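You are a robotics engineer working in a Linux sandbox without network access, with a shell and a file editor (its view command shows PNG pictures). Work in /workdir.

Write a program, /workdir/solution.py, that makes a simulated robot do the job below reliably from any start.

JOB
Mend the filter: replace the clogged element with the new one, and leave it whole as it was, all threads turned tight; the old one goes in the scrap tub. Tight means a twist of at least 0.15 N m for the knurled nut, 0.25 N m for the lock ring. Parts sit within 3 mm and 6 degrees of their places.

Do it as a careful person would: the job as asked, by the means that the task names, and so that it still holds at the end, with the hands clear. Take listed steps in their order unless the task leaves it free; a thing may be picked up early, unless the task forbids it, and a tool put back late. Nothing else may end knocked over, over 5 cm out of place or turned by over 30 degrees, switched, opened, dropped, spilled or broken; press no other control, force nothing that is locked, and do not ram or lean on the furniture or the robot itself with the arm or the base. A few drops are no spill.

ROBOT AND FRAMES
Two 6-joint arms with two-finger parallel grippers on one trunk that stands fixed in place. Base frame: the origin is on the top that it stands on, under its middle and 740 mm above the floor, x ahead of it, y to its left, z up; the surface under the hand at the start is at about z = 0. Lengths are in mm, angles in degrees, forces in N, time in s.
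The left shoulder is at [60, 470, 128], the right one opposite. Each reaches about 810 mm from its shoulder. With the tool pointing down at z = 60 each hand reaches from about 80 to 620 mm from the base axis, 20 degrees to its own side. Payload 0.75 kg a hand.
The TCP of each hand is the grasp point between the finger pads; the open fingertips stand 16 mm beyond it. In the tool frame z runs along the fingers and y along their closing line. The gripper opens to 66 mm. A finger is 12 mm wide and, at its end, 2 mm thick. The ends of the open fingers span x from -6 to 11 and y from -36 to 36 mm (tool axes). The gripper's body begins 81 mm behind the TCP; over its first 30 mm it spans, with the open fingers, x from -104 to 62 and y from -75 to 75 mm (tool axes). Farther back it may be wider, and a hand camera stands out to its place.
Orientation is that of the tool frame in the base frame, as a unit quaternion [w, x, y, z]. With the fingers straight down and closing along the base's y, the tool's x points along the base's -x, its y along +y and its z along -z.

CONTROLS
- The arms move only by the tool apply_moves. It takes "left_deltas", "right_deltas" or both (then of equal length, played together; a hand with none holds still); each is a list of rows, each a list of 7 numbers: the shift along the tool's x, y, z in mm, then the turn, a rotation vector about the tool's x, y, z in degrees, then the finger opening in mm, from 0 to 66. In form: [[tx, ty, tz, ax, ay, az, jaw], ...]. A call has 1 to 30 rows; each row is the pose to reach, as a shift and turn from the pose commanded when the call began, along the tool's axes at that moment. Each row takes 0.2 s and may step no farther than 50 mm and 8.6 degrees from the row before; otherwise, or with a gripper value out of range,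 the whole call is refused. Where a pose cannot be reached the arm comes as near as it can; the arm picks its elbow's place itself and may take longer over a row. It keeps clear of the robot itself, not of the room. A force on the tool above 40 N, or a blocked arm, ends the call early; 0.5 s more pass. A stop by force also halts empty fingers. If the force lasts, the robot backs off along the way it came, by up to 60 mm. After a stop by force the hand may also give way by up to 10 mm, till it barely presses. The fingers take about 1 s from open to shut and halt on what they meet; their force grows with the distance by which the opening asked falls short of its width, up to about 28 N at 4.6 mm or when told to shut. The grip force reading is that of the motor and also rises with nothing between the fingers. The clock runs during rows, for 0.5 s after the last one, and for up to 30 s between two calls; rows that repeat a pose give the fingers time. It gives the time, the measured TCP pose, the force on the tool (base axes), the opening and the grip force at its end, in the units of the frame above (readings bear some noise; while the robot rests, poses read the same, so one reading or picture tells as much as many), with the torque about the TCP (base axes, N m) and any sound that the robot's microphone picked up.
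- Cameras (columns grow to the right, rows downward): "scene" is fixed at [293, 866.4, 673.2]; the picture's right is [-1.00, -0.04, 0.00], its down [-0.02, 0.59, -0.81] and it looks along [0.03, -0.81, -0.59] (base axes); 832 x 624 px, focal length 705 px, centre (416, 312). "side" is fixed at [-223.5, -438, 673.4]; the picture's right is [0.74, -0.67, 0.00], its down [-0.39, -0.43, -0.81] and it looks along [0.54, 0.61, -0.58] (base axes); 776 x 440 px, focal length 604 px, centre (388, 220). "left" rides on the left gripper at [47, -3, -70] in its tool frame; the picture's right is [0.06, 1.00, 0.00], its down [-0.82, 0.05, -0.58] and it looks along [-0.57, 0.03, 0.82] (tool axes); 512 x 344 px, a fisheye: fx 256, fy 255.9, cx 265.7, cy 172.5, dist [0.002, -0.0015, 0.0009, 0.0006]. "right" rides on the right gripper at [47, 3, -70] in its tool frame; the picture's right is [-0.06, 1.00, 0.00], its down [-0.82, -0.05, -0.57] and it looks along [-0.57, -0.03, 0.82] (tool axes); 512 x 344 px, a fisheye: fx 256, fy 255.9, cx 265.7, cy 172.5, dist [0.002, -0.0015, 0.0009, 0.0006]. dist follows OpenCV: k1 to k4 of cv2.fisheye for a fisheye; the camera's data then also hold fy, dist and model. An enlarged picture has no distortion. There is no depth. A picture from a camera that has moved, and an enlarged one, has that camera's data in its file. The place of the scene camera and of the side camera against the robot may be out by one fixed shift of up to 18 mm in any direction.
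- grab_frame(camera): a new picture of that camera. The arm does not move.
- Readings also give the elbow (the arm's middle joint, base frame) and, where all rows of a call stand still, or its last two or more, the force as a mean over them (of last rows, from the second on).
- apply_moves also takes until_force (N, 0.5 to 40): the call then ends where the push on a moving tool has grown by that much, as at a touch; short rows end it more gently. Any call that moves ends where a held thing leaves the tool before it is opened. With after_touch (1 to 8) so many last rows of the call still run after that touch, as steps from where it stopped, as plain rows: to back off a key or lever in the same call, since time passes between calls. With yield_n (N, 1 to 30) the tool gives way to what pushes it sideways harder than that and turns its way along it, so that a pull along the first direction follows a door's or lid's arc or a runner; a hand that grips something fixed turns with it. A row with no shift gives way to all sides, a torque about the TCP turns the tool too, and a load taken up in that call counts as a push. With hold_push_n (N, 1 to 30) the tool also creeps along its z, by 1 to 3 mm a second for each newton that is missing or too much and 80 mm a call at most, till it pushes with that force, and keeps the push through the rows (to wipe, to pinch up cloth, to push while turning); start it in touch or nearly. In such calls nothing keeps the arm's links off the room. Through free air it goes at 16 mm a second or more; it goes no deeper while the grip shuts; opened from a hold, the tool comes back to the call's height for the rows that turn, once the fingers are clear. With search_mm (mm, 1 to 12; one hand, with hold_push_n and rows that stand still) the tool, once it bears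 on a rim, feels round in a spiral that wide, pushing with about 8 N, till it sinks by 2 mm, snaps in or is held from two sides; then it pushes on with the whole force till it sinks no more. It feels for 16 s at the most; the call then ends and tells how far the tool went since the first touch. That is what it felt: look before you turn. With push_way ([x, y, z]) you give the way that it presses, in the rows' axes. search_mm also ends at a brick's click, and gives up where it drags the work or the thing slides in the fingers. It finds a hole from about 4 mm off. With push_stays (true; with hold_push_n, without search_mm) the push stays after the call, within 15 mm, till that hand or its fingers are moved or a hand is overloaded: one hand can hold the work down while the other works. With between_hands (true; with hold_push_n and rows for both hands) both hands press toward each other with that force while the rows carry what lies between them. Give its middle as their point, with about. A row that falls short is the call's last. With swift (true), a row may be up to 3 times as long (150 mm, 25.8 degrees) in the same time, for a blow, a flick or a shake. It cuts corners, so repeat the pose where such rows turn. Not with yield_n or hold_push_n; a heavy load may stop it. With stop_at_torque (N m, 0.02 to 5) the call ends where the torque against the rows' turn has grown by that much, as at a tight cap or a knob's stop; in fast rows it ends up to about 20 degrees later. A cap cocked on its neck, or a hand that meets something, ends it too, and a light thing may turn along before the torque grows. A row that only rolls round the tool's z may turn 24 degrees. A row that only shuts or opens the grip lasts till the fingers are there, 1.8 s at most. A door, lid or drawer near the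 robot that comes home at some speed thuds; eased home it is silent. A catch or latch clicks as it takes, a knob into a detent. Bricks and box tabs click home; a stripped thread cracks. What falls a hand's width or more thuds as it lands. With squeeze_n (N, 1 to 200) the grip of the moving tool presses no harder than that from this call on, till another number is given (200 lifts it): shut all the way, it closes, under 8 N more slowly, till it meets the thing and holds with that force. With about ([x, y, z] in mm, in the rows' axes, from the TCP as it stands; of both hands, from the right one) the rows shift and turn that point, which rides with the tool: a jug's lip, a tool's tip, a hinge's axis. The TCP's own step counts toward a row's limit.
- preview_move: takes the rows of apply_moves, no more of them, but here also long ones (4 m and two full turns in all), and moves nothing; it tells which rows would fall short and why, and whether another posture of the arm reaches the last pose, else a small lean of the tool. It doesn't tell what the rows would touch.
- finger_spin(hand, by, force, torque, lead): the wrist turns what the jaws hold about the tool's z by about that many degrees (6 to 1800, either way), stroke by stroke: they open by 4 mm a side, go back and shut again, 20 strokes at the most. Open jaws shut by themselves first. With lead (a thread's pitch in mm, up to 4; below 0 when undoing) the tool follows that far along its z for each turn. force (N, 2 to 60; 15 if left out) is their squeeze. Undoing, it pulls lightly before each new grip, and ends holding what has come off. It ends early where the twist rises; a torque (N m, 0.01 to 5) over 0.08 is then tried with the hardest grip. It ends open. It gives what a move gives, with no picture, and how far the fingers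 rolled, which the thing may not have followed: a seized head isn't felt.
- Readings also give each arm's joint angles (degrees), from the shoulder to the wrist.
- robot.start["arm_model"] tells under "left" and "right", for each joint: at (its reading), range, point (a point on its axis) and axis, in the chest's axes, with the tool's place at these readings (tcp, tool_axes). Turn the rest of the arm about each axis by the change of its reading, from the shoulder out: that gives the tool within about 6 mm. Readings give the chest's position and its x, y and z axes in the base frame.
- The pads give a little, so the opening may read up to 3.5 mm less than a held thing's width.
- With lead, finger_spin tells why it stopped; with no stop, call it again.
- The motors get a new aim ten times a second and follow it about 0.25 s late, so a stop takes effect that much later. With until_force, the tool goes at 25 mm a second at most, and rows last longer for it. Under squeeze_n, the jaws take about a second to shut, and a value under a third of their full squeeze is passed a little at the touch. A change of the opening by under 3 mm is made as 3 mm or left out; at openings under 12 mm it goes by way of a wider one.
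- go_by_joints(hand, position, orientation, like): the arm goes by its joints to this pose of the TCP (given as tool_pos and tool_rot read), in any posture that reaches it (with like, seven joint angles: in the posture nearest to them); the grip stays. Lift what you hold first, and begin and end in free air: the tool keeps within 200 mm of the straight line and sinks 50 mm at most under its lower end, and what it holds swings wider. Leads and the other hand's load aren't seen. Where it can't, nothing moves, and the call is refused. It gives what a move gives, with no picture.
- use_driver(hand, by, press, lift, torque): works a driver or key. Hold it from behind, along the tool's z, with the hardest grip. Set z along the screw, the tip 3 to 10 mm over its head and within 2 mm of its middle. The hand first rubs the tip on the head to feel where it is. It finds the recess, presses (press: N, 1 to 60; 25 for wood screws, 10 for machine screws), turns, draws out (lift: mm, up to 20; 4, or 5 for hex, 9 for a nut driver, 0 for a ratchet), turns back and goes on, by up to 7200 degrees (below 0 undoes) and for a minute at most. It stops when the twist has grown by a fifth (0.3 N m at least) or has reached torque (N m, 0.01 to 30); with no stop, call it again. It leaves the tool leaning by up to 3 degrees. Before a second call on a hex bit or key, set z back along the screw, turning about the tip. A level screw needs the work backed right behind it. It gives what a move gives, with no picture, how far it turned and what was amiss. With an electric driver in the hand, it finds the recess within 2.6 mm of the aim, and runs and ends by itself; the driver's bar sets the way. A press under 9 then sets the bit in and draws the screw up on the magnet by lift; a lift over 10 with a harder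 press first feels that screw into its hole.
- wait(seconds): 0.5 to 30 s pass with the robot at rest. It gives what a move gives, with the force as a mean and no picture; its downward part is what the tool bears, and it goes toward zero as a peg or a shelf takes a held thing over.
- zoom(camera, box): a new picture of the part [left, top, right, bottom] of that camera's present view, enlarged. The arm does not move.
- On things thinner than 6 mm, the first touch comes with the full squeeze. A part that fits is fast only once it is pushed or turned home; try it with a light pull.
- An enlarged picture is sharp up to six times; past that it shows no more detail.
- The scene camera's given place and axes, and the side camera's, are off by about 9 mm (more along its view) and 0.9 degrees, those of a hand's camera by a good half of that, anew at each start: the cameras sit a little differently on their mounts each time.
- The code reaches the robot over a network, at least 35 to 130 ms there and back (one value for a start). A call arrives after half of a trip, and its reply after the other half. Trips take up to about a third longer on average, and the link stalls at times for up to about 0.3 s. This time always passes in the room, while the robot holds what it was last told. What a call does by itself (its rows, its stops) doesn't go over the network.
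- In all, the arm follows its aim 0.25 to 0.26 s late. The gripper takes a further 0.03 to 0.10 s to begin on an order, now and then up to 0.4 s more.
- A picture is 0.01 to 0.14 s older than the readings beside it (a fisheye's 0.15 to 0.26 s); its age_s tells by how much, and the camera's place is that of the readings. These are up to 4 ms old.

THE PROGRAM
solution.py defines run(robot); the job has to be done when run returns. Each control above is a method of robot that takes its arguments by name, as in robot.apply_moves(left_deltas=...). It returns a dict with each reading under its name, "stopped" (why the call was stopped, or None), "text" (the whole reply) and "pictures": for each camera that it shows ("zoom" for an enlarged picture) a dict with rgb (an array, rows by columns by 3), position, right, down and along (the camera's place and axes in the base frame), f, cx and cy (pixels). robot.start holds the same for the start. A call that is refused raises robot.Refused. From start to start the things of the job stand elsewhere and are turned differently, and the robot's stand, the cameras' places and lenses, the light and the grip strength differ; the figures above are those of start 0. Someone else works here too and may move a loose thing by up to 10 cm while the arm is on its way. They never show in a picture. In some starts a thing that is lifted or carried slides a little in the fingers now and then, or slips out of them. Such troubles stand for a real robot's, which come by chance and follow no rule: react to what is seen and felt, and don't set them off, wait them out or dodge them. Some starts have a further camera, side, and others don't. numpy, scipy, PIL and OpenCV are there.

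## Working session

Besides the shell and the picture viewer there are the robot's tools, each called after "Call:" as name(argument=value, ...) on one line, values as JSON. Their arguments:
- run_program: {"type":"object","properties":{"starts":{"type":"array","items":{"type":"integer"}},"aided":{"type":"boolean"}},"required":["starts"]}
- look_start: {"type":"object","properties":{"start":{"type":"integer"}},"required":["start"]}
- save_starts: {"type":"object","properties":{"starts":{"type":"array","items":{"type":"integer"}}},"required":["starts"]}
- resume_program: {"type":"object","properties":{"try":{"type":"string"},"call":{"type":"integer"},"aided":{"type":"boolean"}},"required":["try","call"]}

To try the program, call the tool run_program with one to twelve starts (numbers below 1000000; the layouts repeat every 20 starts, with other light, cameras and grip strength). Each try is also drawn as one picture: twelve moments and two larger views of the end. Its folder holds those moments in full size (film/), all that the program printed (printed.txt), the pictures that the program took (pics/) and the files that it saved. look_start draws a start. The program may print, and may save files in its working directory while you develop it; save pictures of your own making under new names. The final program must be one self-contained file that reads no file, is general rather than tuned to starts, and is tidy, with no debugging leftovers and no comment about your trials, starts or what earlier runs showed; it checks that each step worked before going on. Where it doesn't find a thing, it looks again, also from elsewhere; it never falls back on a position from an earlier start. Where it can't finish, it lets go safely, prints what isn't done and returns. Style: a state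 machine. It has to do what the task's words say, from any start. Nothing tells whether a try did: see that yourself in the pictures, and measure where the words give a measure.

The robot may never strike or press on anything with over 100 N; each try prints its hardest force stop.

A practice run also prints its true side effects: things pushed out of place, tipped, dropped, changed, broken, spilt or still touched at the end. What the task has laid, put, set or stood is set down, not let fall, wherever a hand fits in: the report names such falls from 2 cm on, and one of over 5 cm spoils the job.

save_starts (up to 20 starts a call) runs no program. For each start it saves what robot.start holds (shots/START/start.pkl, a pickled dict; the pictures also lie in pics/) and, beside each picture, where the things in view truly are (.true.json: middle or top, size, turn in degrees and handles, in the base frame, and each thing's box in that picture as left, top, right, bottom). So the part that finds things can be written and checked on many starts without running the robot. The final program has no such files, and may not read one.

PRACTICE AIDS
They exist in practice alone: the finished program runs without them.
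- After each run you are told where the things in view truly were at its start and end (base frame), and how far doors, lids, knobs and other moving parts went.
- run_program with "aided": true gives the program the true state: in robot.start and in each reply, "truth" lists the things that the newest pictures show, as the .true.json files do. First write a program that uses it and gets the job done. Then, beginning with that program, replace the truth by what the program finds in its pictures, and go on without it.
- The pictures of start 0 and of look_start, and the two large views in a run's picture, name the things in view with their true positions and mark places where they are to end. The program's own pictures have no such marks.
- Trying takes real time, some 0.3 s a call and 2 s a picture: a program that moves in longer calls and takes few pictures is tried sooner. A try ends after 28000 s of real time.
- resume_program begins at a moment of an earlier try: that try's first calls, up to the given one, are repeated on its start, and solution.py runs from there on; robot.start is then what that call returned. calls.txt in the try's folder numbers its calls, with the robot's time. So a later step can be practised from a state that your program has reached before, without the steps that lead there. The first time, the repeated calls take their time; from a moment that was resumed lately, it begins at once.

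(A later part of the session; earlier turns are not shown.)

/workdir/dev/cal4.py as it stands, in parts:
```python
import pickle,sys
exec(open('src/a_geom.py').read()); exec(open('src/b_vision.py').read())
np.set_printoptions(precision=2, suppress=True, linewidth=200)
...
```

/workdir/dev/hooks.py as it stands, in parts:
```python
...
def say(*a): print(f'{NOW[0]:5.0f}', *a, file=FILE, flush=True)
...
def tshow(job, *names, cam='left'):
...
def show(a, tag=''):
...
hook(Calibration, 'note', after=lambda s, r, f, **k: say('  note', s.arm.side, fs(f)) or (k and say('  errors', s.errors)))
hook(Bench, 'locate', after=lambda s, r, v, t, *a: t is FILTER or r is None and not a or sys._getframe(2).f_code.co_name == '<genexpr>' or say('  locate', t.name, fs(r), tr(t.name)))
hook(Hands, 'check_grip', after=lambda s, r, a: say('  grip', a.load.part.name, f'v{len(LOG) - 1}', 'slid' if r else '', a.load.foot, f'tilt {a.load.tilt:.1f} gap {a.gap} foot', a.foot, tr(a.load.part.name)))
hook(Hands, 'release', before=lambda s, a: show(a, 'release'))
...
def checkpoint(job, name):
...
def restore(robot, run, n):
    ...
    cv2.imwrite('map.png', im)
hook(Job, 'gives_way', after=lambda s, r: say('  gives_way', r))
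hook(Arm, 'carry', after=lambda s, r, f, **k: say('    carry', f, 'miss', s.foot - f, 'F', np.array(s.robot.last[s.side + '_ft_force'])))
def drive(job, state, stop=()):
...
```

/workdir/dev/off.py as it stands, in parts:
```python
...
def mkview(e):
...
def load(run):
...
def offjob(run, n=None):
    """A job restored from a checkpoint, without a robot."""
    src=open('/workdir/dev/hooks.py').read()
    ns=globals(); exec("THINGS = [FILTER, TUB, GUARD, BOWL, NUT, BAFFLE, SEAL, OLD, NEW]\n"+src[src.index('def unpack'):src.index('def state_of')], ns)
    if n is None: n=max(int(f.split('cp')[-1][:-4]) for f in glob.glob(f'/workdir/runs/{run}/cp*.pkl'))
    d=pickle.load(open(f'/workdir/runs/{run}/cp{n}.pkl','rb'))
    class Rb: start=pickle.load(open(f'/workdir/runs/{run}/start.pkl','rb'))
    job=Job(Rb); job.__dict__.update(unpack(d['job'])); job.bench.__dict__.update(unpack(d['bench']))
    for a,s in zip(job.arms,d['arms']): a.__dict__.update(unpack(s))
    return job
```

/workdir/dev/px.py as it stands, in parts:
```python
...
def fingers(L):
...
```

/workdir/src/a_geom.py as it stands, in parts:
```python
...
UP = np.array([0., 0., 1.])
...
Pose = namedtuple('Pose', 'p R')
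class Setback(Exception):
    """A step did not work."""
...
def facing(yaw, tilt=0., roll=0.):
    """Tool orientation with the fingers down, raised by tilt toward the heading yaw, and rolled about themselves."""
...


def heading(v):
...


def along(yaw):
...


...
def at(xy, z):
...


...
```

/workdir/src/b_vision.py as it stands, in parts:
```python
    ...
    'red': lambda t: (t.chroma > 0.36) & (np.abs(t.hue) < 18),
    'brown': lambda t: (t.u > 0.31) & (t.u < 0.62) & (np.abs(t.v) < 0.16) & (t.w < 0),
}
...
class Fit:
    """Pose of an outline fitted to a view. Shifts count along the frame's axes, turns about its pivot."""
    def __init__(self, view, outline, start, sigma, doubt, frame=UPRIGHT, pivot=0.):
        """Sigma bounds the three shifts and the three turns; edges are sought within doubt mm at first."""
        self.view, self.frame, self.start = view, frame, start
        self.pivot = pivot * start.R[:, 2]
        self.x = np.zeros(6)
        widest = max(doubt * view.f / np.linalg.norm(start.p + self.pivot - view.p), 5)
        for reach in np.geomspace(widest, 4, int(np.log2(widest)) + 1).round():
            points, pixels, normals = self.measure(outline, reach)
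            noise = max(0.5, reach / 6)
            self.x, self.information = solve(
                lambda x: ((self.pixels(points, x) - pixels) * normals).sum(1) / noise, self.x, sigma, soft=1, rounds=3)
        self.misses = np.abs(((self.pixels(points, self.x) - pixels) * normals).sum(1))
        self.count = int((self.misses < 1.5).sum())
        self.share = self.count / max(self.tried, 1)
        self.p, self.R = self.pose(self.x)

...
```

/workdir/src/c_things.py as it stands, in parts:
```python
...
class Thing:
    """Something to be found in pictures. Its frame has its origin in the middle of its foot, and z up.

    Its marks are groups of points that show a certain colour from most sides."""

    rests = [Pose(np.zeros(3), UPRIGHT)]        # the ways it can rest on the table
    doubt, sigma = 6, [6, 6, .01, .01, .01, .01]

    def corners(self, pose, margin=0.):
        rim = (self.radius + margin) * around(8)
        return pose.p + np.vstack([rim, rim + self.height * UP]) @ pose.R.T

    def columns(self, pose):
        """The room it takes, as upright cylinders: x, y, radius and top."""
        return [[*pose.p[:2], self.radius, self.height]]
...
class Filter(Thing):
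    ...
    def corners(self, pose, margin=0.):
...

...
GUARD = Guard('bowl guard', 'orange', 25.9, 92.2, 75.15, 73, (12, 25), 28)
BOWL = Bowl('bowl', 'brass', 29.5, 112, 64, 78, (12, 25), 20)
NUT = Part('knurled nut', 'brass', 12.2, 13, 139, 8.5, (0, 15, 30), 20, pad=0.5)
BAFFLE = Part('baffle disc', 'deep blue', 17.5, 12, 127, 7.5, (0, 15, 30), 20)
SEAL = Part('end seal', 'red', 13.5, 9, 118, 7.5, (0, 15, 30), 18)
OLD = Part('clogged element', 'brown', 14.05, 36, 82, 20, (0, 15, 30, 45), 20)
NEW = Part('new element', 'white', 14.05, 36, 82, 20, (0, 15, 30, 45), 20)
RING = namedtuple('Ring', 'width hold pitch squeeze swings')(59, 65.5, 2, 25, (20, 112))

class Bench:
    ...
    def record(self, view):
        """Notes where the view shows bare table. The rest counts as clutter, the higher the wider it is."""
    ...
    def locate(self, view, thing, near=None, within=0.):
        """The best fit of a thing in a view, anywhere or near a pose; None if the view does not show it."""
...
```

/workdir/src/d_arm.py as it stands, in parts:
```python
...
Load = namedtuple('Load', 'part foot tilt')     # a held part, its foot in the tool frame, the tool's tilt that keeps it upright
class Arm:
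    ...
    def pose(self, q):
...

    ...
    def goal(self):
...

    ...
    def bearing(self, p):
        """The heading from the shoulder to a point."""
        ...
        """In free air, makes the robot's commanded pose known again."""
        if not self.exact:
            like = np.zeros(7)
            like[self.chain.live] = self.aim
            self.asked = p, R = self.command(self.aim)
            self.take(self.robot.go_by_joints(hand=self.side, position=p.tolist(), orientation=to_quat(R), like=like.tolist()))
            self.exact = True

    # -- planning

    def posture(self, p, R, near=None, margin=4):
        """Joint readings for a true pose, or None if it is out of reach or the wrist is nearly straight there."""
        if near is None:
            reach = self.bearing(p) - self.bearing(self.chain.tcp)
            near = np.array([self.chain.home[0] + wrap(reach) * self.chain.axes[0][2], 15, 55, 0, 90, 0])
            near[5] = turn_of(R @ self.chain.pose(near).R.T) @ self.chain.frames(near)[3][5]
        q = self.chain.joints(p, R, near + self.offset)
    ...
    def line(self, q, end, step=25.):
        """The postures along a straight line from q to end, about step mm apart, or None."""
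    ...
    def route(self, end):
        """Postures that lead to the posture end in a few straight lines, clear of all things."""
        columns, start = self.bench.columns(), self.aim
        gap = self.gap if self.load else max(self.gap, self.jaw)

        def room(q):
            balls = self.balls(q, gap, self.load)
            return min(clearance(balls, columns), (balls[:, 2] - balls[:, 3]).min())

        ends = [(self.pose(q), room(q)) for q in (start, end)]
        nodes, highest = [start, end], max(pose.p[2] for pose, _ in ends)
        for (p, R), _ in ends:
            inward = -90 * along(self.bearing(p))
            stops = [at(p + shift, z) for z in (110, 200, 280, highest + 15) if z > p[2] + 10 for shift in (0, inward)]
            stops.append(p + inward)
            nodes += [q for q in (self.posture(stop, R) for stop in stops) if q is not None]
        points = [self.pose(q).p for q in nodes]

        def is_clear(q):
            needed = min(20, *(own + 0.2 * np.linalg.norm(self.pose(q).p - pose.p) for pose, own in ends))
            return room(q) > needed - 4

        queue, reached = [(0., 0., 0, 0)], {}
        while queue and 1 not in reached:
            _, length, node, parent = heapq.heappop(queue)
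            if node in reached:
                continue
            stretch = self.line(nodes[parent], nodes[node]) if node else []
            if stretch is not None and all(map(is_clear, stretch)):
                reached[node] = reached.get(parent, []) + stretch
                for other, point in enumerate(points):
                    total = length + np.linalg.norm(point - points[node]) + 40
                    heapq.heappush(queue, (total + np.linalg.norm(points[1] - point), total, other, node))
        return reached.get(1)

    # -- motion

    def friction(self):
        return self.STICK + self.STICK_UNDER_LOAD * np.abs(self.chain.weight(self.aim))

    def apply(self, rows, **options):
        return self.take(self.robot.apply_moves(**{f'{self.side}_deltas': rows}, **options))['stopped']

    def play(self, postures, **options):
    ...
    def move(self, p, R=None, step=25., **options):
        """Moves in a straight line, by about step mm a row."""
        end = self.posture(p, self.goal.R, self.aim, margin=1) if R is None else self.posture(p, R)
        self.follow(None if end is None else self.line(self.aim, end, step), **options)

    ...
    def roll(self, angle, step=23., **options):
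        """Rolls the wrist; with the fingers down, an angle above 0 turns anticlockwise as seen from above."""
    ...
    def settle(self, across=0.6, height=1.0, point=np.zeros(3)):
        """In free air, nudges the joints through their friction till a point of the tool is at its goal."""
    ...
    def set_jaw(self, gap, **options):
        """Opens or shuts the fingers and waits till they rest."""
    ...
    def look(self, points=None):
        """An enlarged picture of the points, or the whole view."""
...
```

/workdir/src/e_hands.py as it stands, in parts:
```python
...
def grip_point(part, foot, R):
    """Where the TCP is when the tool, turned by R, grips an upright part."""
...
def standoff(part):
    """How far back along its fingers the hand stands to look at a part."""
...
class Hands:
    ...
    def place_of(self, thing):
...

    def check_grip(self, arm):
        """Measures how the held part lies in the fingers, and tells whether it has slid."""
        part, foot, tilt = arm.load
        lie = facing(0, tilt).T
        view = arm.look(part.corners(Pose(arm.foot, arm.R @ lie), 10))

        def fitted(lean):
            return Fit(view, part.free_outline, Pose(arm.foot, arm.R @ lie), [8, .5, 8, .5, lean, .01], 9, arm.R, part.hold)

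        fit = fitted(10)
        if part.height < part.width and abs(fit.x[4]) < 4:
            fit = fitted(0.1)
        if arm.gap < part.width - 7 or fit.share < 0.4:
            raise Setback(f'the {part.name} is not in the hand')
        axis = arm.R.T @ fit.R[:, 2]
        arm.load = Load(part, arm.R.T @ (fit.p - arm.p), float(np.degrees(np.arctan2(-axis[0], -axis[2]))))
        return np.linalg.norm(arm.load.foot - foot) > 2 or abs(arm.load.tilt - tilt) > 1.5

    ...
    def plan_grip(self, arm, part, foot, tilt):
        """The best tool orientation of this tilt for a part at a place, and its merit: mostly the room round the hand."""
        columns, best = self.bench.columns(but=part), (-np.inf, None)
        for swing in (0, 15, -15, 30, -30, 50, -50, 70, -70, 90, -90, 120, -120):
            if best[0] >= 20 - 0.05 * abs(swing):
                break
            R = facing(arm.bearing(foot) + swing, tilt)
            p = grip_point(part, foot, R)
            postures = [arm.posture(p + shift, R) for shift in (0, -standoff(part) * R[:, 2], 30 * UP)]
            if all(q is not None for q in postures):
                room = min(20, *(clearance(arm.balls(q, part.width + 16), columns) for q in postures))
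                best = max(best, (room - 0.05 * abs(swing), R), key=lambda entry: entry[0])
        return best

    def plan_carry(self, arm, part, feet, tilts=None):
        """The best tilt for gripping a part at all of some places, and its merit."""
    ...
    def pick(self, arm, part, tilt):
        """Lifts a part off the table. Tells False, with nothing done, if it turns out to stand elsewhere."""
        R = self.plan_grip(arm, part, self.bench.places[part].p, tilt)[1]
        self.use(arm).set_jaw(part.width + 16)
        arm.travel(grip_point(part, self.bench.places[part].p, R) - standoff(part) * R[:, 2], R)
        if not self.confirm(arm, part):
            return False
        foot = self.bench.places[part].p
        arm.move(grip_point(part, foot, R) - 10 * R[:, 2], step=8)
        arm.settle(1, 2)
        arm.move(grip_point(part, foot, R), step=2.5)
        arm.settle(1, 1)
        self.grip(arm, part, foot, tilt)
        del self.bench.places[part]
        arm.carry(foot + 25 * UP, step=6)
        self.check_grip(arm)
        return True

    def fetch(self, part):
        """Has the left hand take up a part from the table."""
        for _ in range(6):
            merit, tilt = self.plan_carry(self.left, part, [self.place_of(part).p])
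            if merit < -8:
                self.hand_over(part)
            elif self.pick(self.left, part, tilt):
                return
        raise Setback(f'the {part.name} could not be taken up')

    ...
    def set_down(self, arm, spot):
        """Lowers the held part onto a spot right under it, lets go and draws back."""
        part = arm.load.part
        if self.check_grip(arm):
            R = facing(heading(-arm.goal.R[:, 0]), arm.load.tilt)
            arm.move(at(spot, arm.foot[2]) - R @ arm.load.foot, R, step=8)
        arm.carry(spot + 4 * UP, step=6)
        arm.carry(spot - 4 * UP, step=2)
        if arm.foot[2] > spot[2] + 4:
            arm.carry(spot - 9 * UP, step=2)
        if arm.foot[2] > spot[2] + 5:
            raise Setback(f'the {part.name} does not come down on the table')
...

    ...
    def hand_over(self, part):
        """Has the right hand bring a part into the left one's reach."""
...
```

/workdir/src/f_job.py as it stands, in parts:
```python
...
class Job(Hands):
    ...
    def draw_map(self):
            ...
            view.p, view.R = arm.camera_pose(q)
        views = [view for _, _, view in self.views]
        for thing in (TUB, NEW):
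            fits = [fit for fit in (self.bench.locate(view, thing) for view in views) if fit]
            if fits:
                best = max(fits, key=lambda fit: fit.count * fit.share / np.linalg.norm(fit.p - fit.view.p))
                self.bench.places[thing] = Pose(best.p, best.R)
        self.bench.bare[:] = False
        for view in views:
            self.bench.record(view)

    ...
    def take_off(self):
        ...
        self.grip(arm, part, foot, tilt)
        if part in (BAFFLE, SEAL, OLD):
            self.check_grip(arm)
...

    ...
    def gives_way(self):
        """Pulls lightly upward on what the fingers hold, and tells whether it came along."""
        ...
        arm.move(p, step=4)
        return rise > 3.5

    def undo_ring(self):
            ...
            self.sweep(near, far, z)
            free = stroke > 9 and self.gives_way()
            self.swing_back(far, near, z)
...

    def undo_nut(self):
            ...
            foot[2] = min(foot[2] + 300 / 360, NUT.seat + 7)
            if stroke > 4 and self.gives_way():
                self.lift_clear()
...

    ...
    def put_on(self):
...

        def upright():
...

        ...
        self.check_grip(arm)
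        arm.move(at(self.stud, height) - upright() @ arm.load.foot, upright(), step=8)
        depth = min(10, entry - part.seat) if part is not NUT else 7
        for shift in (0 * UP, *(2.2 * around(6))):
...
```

View /tmp/m.png

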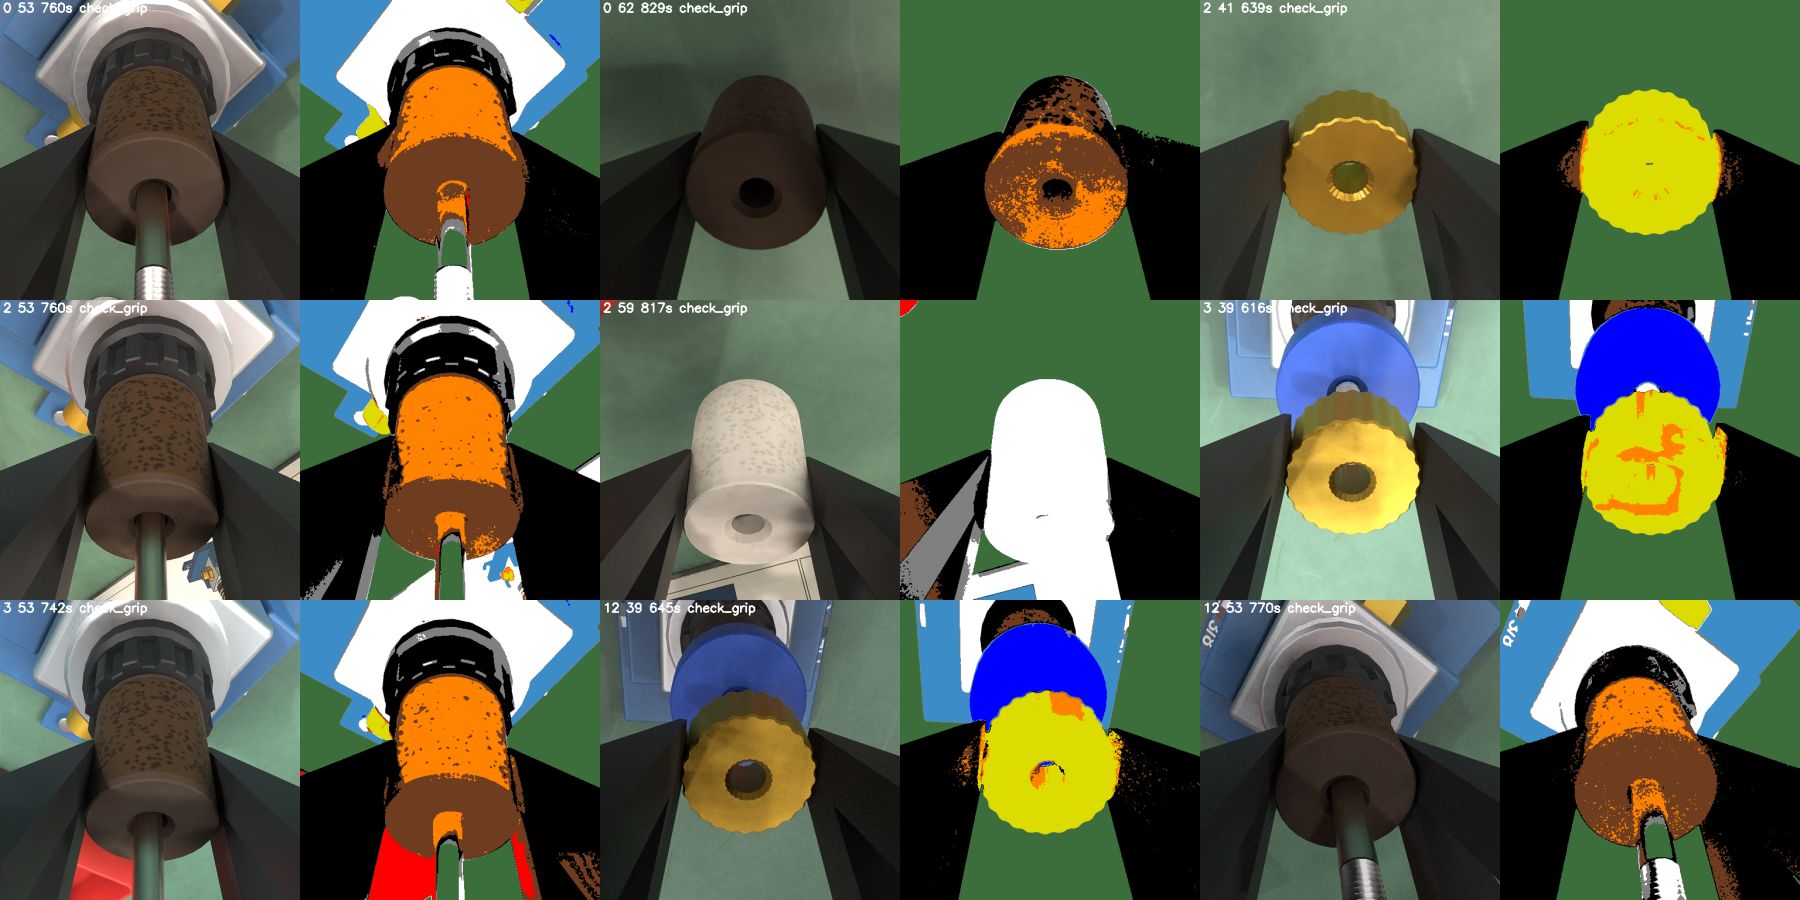

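```bash
cd /workdir; python3 - <<'E'
def sub(f,*pairs):
    s=open(f).read()
    for a,b in zip(pairs[::2],pairs[1::2]):
        assert a in s,(f,a); s=s.replace(a,b)
    open(f,'w').write(s)
open('dev/sub.py','w').write('''def sub(f,*pairs):
    s=open(f).read()
    for a,b in zip(pairs[::2],pairs[1::2]):
        assert a in s,(f,a); s=s.replace(a,b)
    open(f,'w').write(s)
def between(f,a,b,new):
    s=open(f).read(); i=s.index(a); j=s.index(b,i) if b else len(s)
    open(f,'w').write(s[:i]+new+s[j:])
''')
exec(open('dev/sub.py').read())
sub('src/b_vision.py',"(t.u > 0.31) & (t.u < 0.62) & (np.abs(t.v) < 0.16) & (t.w < 0)","(t.u > 0.31) & (t.u < 0.66) & (np.abs(t.v) < 0.2) & (t.w < 0) | (t.w < -0.75) & (t.u > 0.1)",
"        widest = max(doubt * view.f / np.linalg.norm(start.p + self.pivot - view.p), 5)\n","        scale = view.f / np.linalg.norm(start.p + self.pivot - view.p)\n        widest = max(doubt * scale, 5)\n",
"(self.misses < 1.5).sum()","(self.misses < max(1.5, 0.3 * scale)).sum()")
sub('src/c_things.py',"doubt, sigma = 6, [6, 6, .01, .01, .01, .01]","doubt, sigma = 6, [6, 6, .4, .01, .01, .01]")
between('src/e_hands.py',"    def check_grip","    # -- planning",'''    def check_grip(self, arm):
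        """Measures where the held part is in the fingers."""
        part, foot, tilt = arm.load
        view = arm.look(part.corners(Pose(arm.foot, arm.R @ facing(0, tilt).T), 10))
        if arm.gap < part.width - 7:
            raise Setback(f'the {part.name} has left the hand')
        fit = Fit(view, part.free_outline, Pose(arm.foot, arm.R @ facing(0, tilt).T), [8, .5, 8, .01, .01, .01], 9, arm.R, part.hold)
        if fit.share > 0.3:
            arm.load = Load(part, arm.R.T @ (fit.p - arm.p), tilt)

''')
sub('src/e_hands.py','''        if self.check_grip(arm):
            R = facing(heading(-arm.goal.R[:, 0]), arm.load.tilt)
            arm.move(at(spot, arm.foot[2]) - R @ arm.load.foot, R, step=8)
''','''        self.check_grip(arm)
''',
"postures = [arm.posture(p + shift, R) for shift in (0, -standoff(part) * R[:, 2], 30 * UP)]","postures = [arm.posture(p + shift, R, margin=6) for shift in (0, -standoff(part) * R[:, 2], 60 * UP)]",
'''        for _ in range(6):
            merit, tilt = self.plan_carry(self.left, part, [self.place_of(part).p])
            if merit < -8:
                self.hand_over(part)
''','''        for attempt in range(6):
            merit, tilt = self.plan_carry(self.left, part, [self.place_of(part).p])
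            if merit < -8 or merit < 10 and attempt < 2 and self.plan_carry(self.right, part, [self.place_of(part).p])[0] > merit + 6:
                self.hand_over(part)
''')
between('src/d_arm.py',"        ends = [(self.pose(q), room(q))","    # -- motion",'''        ends = [(self.pose(q), room(q)) for q in (start, end)]

        def is_clear(q):
            needed = min(20, *(own + 0.2 * np.linalg.norm(self.pose(q).p - pose.p) for pose, own in ends))
            return room(q) > needed - 4

        nodes, highest = [start, end], max(pose.p[2] for pose, _ in ends)
        for (p, R), _ in ends:
            yaw = self.bearing(p)
            shifts = [0 * UP] + [-reach * along(yaw + angle) for reach, angle in ((50, 0), (120, 0), (110, 50), (110, -50), (220, 25), (220, -25))]
            stops = [at(p + shift, z) for z in (p[2] + 25, 110, 200, 280, highest + 15) if z > p[2] + 10 for shift in shifts]
            nodes += [q for q in (self.posture(stop, R) for stop in stops) if q is not None and is_clear(q)]
        points = [self.pose(q).p for q in nodes]

        queue, reached = [(0., 0., 0, 0)], {}
        while queue and 1 not in reached:
            _, length, node, parent = heapq.heappop(queue)
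            if node in reached:
                continue
            stretch = self.line(nodes[parent], nodes[node]) if node else []
            if stretch is not None and all(map(is_clear, stretch)):
                reached[node] = reached.get(parent, []) + stretch
                for other, point in enumerate(points):
                    total = length + np.linalg.norm(point - points[node]) + 40
                    heapq.heappush(queue, (total + np.linalg.norm(points[1] - point) + 40 * (other != 1), total, other, node))
        return reached.get(1)

''')
sub('src/d_arm.py',"if R is None else self.posture(p, R)\n","if R is None else self.posture(p, R, margin=2)\n")
sub('src/f_job.py','''            fits = [fit for fit in (self.bench.locate(view, thing) for view in views) if fit]
            if fits:
                best = max(fits, key=lambda fit: fit.count * fit.share / np.linalg.norm(fit.p - fit.view.p))
                self.bench.places[thing] = Pose(best.p, best.R)
''','''            fits = [(arm.offset.any(), fit.count * fit.share / np.linalg.norm(fit.p - view.p), Pose(fit.p, fit.R))
                    for arm, _, view in self.views for fit in [self.bench.locate(view, thing)] if fit]
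            if fits:
                self.bench.places[thing] = max(fits, key=lambda entry: entry[:2])[2]
''',"        views = [view for _, _, view in self.views]\n","","        for view in views:\n            self.bench.record(view)","        for _, _, view in self.views:\n            self.bench.record(view)",
"        if part in (BAFFLE, SEAL, OLD):","        if part in (BAFFLE, SEAL):","stroke > 9 and","stroke > 11 and","stroke > 4 and","stroke > 6 and",
"        return rise > 3.5","        self.rise = rise\n        return rise > 4.2",
'''        arm.move(at(self.stud, height) - upright() @ arm.load.foot, upright(), step=8)
''','')
sub('src/c_things.py',"(20, 112))","(22, 112))")
sub('dev/hooks.py',"'slid' if r else '', ","","say('  gives_way', r)","say('  gives_way', r, s.rise)","sys._getframe(2).f_code.co_name == '<genexpr>'","sys._getframe(2).f_code.co_name == 'draw_map'")
E
cat > /tmp/t.py <<'E'
exec(open('dev/off.py').read()); exec(open('dev/cls.py').read())
import time
P={p.name:p for p in (GUARD,BOWL,NUT,BAFFLE,SEAL,OLD,NEW)}
for s in (0,2,3,12):
    L=load(f'022_start{s}')
    for k,e in enumerate(L):
        if 'check_grip' in e['tag'] and e['load']:
            part=P[e['load'][0]]; tilt={GUARD:12,BOWL:12}.get(part,15 if s in(2,3) and part in (OLD,NEW) else 0)
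            if s==3 and k==41: continue
            v=mkview(e); lie=facing(0,tilt).T; foot=part.pad-lie@((part.hold+3.5*np.sin(np.radians(tilt)))*UP)
            f=Fit(v,part.free_outline,Pose(e['tp']+e['tR']@foot,e['tR']@lie),[8,.5,8,.01,.01,.01],9,e['tR'],part.hold)
            print(s,k,part.name,f.x[:3],f.count,round(f.share,2))
j=offjob('022_start2'); a=j.left; a.load=Load(NEW,np.array([8.2,0,30]),15); R=facing(j.yaw,15)
t=time.time(); r=a.route(a.posture(at(j.stud,166)-R@a.load.foot,R)); print(time.time()-t, r and [a.pose(q).p.round() for q in r][::3])
E
python3 /tmp/t.py
cat > dev/s3.py <<'E'
def run(robot):
    job, state = restore(robot, '022_start12', 577); arm = job.left
    try:
        def log(tag):
            show(arm, tag); tshow(job, 'knurled nut')
        log('start')
        for k in range(3):
            arm.roll(-100); log(f'roll {k}')
        say(job.gives_way(), job.rise); log('pulled')
        z = 144.2
        for stroke in range(10):
            arm.load = None; arm.set_jaw(36); arm.roll(300); arm.move(grip_point(NUT, at(job.stud, z), arm.goal.R)); arm.settle(1, 1)
            arm.set_jaw(0, squeeze_n=8); show(arm, 'grip')
            for k in range(10 if stroke > 4 else 2):
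                arm.roll(-30 if stroke > 4 else -150); log(f'{stroke} {k}')
                if abs(arm.moment[2]) > 0.25: break
            z = max(z - 0.83, 139)
            if abs(arm.moment[2]) > 0.25 or stroke > 7: break
        arm.set_jaw(36); arm.roll(60); arm.set_jaw(0, squeeze_n=28); log('hard')
        for k in range(14):
            arm.roll(-1); log(f'tighten {k}')
            if abs(arm.moment[2]) > 0.42: break
        arm.set_jaw(40); log('open'); arm.move(at(arm.p, 200), step=8)
        job.bench.stack.append(NUT); job.tight[NUT] = True
        checkpoint(job, 'put_on')
    except Exception: say(traceback.format_exc()); return
    drive(job, 'put_on', ('tighten_ring',))
E
dev/mk.sh s3
```

```text
0 31 bowl guard [-0.85  0.17  0.63] 61 0.68
0 33 bowl guard [-0.89  0.23  0.64] 68 0.76
0 35 bowl [-2.49  0.37  0.62] 81 0.51
0 37 bowl [-4.22  0.24  1.49] 95 0.6
0 39 knurled nut [ 0.65  0.21 -0.65] 72 0.86
0 41 knurled nut [ 0.86  0.2  -1.01] 73 0.87
0 43 baffle disc [-1.57  0.17 -0.41] 64 0.78
0 44 baffle disc [-1.55  0.16 -0.43] 64 0.78
0 46 baffle disc [-1.75  0.08 -0.32] 66 0.8
0 48 end seal [ 0.34  0.18 -0.61] 53 0.66
0 49 end seal [ 0.33  0.19 -0.63] 61 0.76
0 51 end seal [ 0.3   0.15 -0.53] 60 0.75
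0 53 clogged element [10.45 -0.87 -9.49] 38 0.36
0 54 clogged element [ 0.78  0.21 -0.32] 73 0.69
0 56 clogged element [ 0.77  0.21 -0.32] 76 0.72
0 62 clogged element [ 0.44  0.47 -0.4 ] 73 0.69
2 31 bowl guard [0.91 0.27 0.29] 78 0.87
2 33 bowl guard [-1.2   0.35  4.24] 59 0.66
2 35 bowl [ 0.5   0.32 -1.03] 91 0.58
2 37 bowl [-1.12  0.36  0.52] 111 0.7
2 39 knurled nut [0.66 0.22 1.  ] 66 0.79
2 41 knurled nut [0.71 0.21 0.93] 73 0.87
2 43 baffle disc [-0.69  0.21 -0.49] 68 0.83
2 44 baffle disc [-0.69  0.2  -0.52] 69 0.84
2 46 baffle disc [-0.69  0.2  -0.5 ] 71 0.87
2 48 end seal [ 0.75  0.24 -0.67] 58 0.72
2 49 end seal [ 0.74  0.23 -0.64] 62 0.78
2 51 end seal [ 0.74  0.23 -0.55] 65 0.81
2 53 clogged element [ 3.55 -0.23 -5.49] 26 0.25
2 54 clogged element [-1.49  0.2  -0.29] 76 0.72
2 57 clogged element [-1.48  0.26 -0.28] 54 0.51
2 59 new element [0.52 0.22 0.96] 68 0.64
3 31 bowl guard [-0.18  0.25 -0.13] 64 0.71
3 33 bowl guard [-0.21  0.25 -0.13] 66 0.73
3 35 bowl [-0.28  0.27 -0.59] 109 0.69
3 37 bowl [-1.16  0.21 -0.1 ] 114 0.72
3 39 knurled nut [ 0.19  0.26 -0.76] 64 0.76
3 43 baffle disc [ 0.    0.24 -0.05] 72 0.88
3 44 baffle disc [-0.04  0.26 -0.  ] 71 0.87
3 46 baffle disc [-0.03  0.25  0.  ] 74 0.9
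3 48 end seal [-0.63  0.22 -1.05] 55 0.69
3 49 end seal [-0.68  0.24 -1.06] 59 0.74
3 51 end seal [-0.69  0.25 -1.07] 59 0.74
3 53 clogged element [ 4.96 -0.33 -6.21] 16 0.15
3 54 clogged element [-0.69  0.2  -0.62] 70 0.66
12 31 bowl guard [-0.62  0.33 -0.18] 71 0.8
12 33 bowl guard [-0.64  0.35 -0.17] 77 0.87
12 35 bowl [ 1.25  0.15 -0.71] 96 0.62
12 37 bowl [-1.41  0.5   1.18] 105 0.67
12 39 knurled nut [ 1.42  0.33 -0.17] 63 0.75
12 41 knurled nut [ 1.56  0.21 -0.52] 77 0.92
12 43 baffle disc [1.04 0.28 0.36] 75 0.91
12 44 baffle disc [1.03 0.28 0.39] 77 0.94
12 46 baffle disc [1.26 0.36 0.43] 74 0.9
12 48 end seal [-0.51  0.28 -0.21] 53 0.66
12 49 end seal [-0.51  0.27 -0.21] 63 0.79
12 51 end seal [-0.5   0.28 -0.26] 57 0.71
12 53 clogged element [ 9.52 -1.58 -9.6 ] 43 0.41
12 54 clogged element [ 0.36  0.37 -0.2 ] 72 0.68
12 56 clogged element [  3.01  -1.54 -11.1 ] 28 0.26
12 58 new element [ 0.26  0.36 -0.03] 88 0.83
12 59 new element [0.25 0.36 0.03] 85 0.8
12 61 end seal [-0.01  0.28 -1.73] 58 0.72
12 62 end seal [-0.01  0.29 -1.64] 61 0.76
12 64 baffle disc [ 1.02  0.38 -0.96] 70 0.85
12 65 baffle disc [ 1.03  0.38 -0.95] 72 0.88
12 67 knurled nut [ 1.77  0.25 -1.61] 72 0.86
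12 68 knurled nut [ 1.75  0.26 -1.48] 62 0.74
0.2462608814239502 [array([343., -95.,  64.]), array([311., -88., 111.]), array([262., -77., 181.]), array([240., -72., 212.]), array([258., -47., 209.]), array([297.,   7., 202.]), array([322.,  43., 198.])]
```

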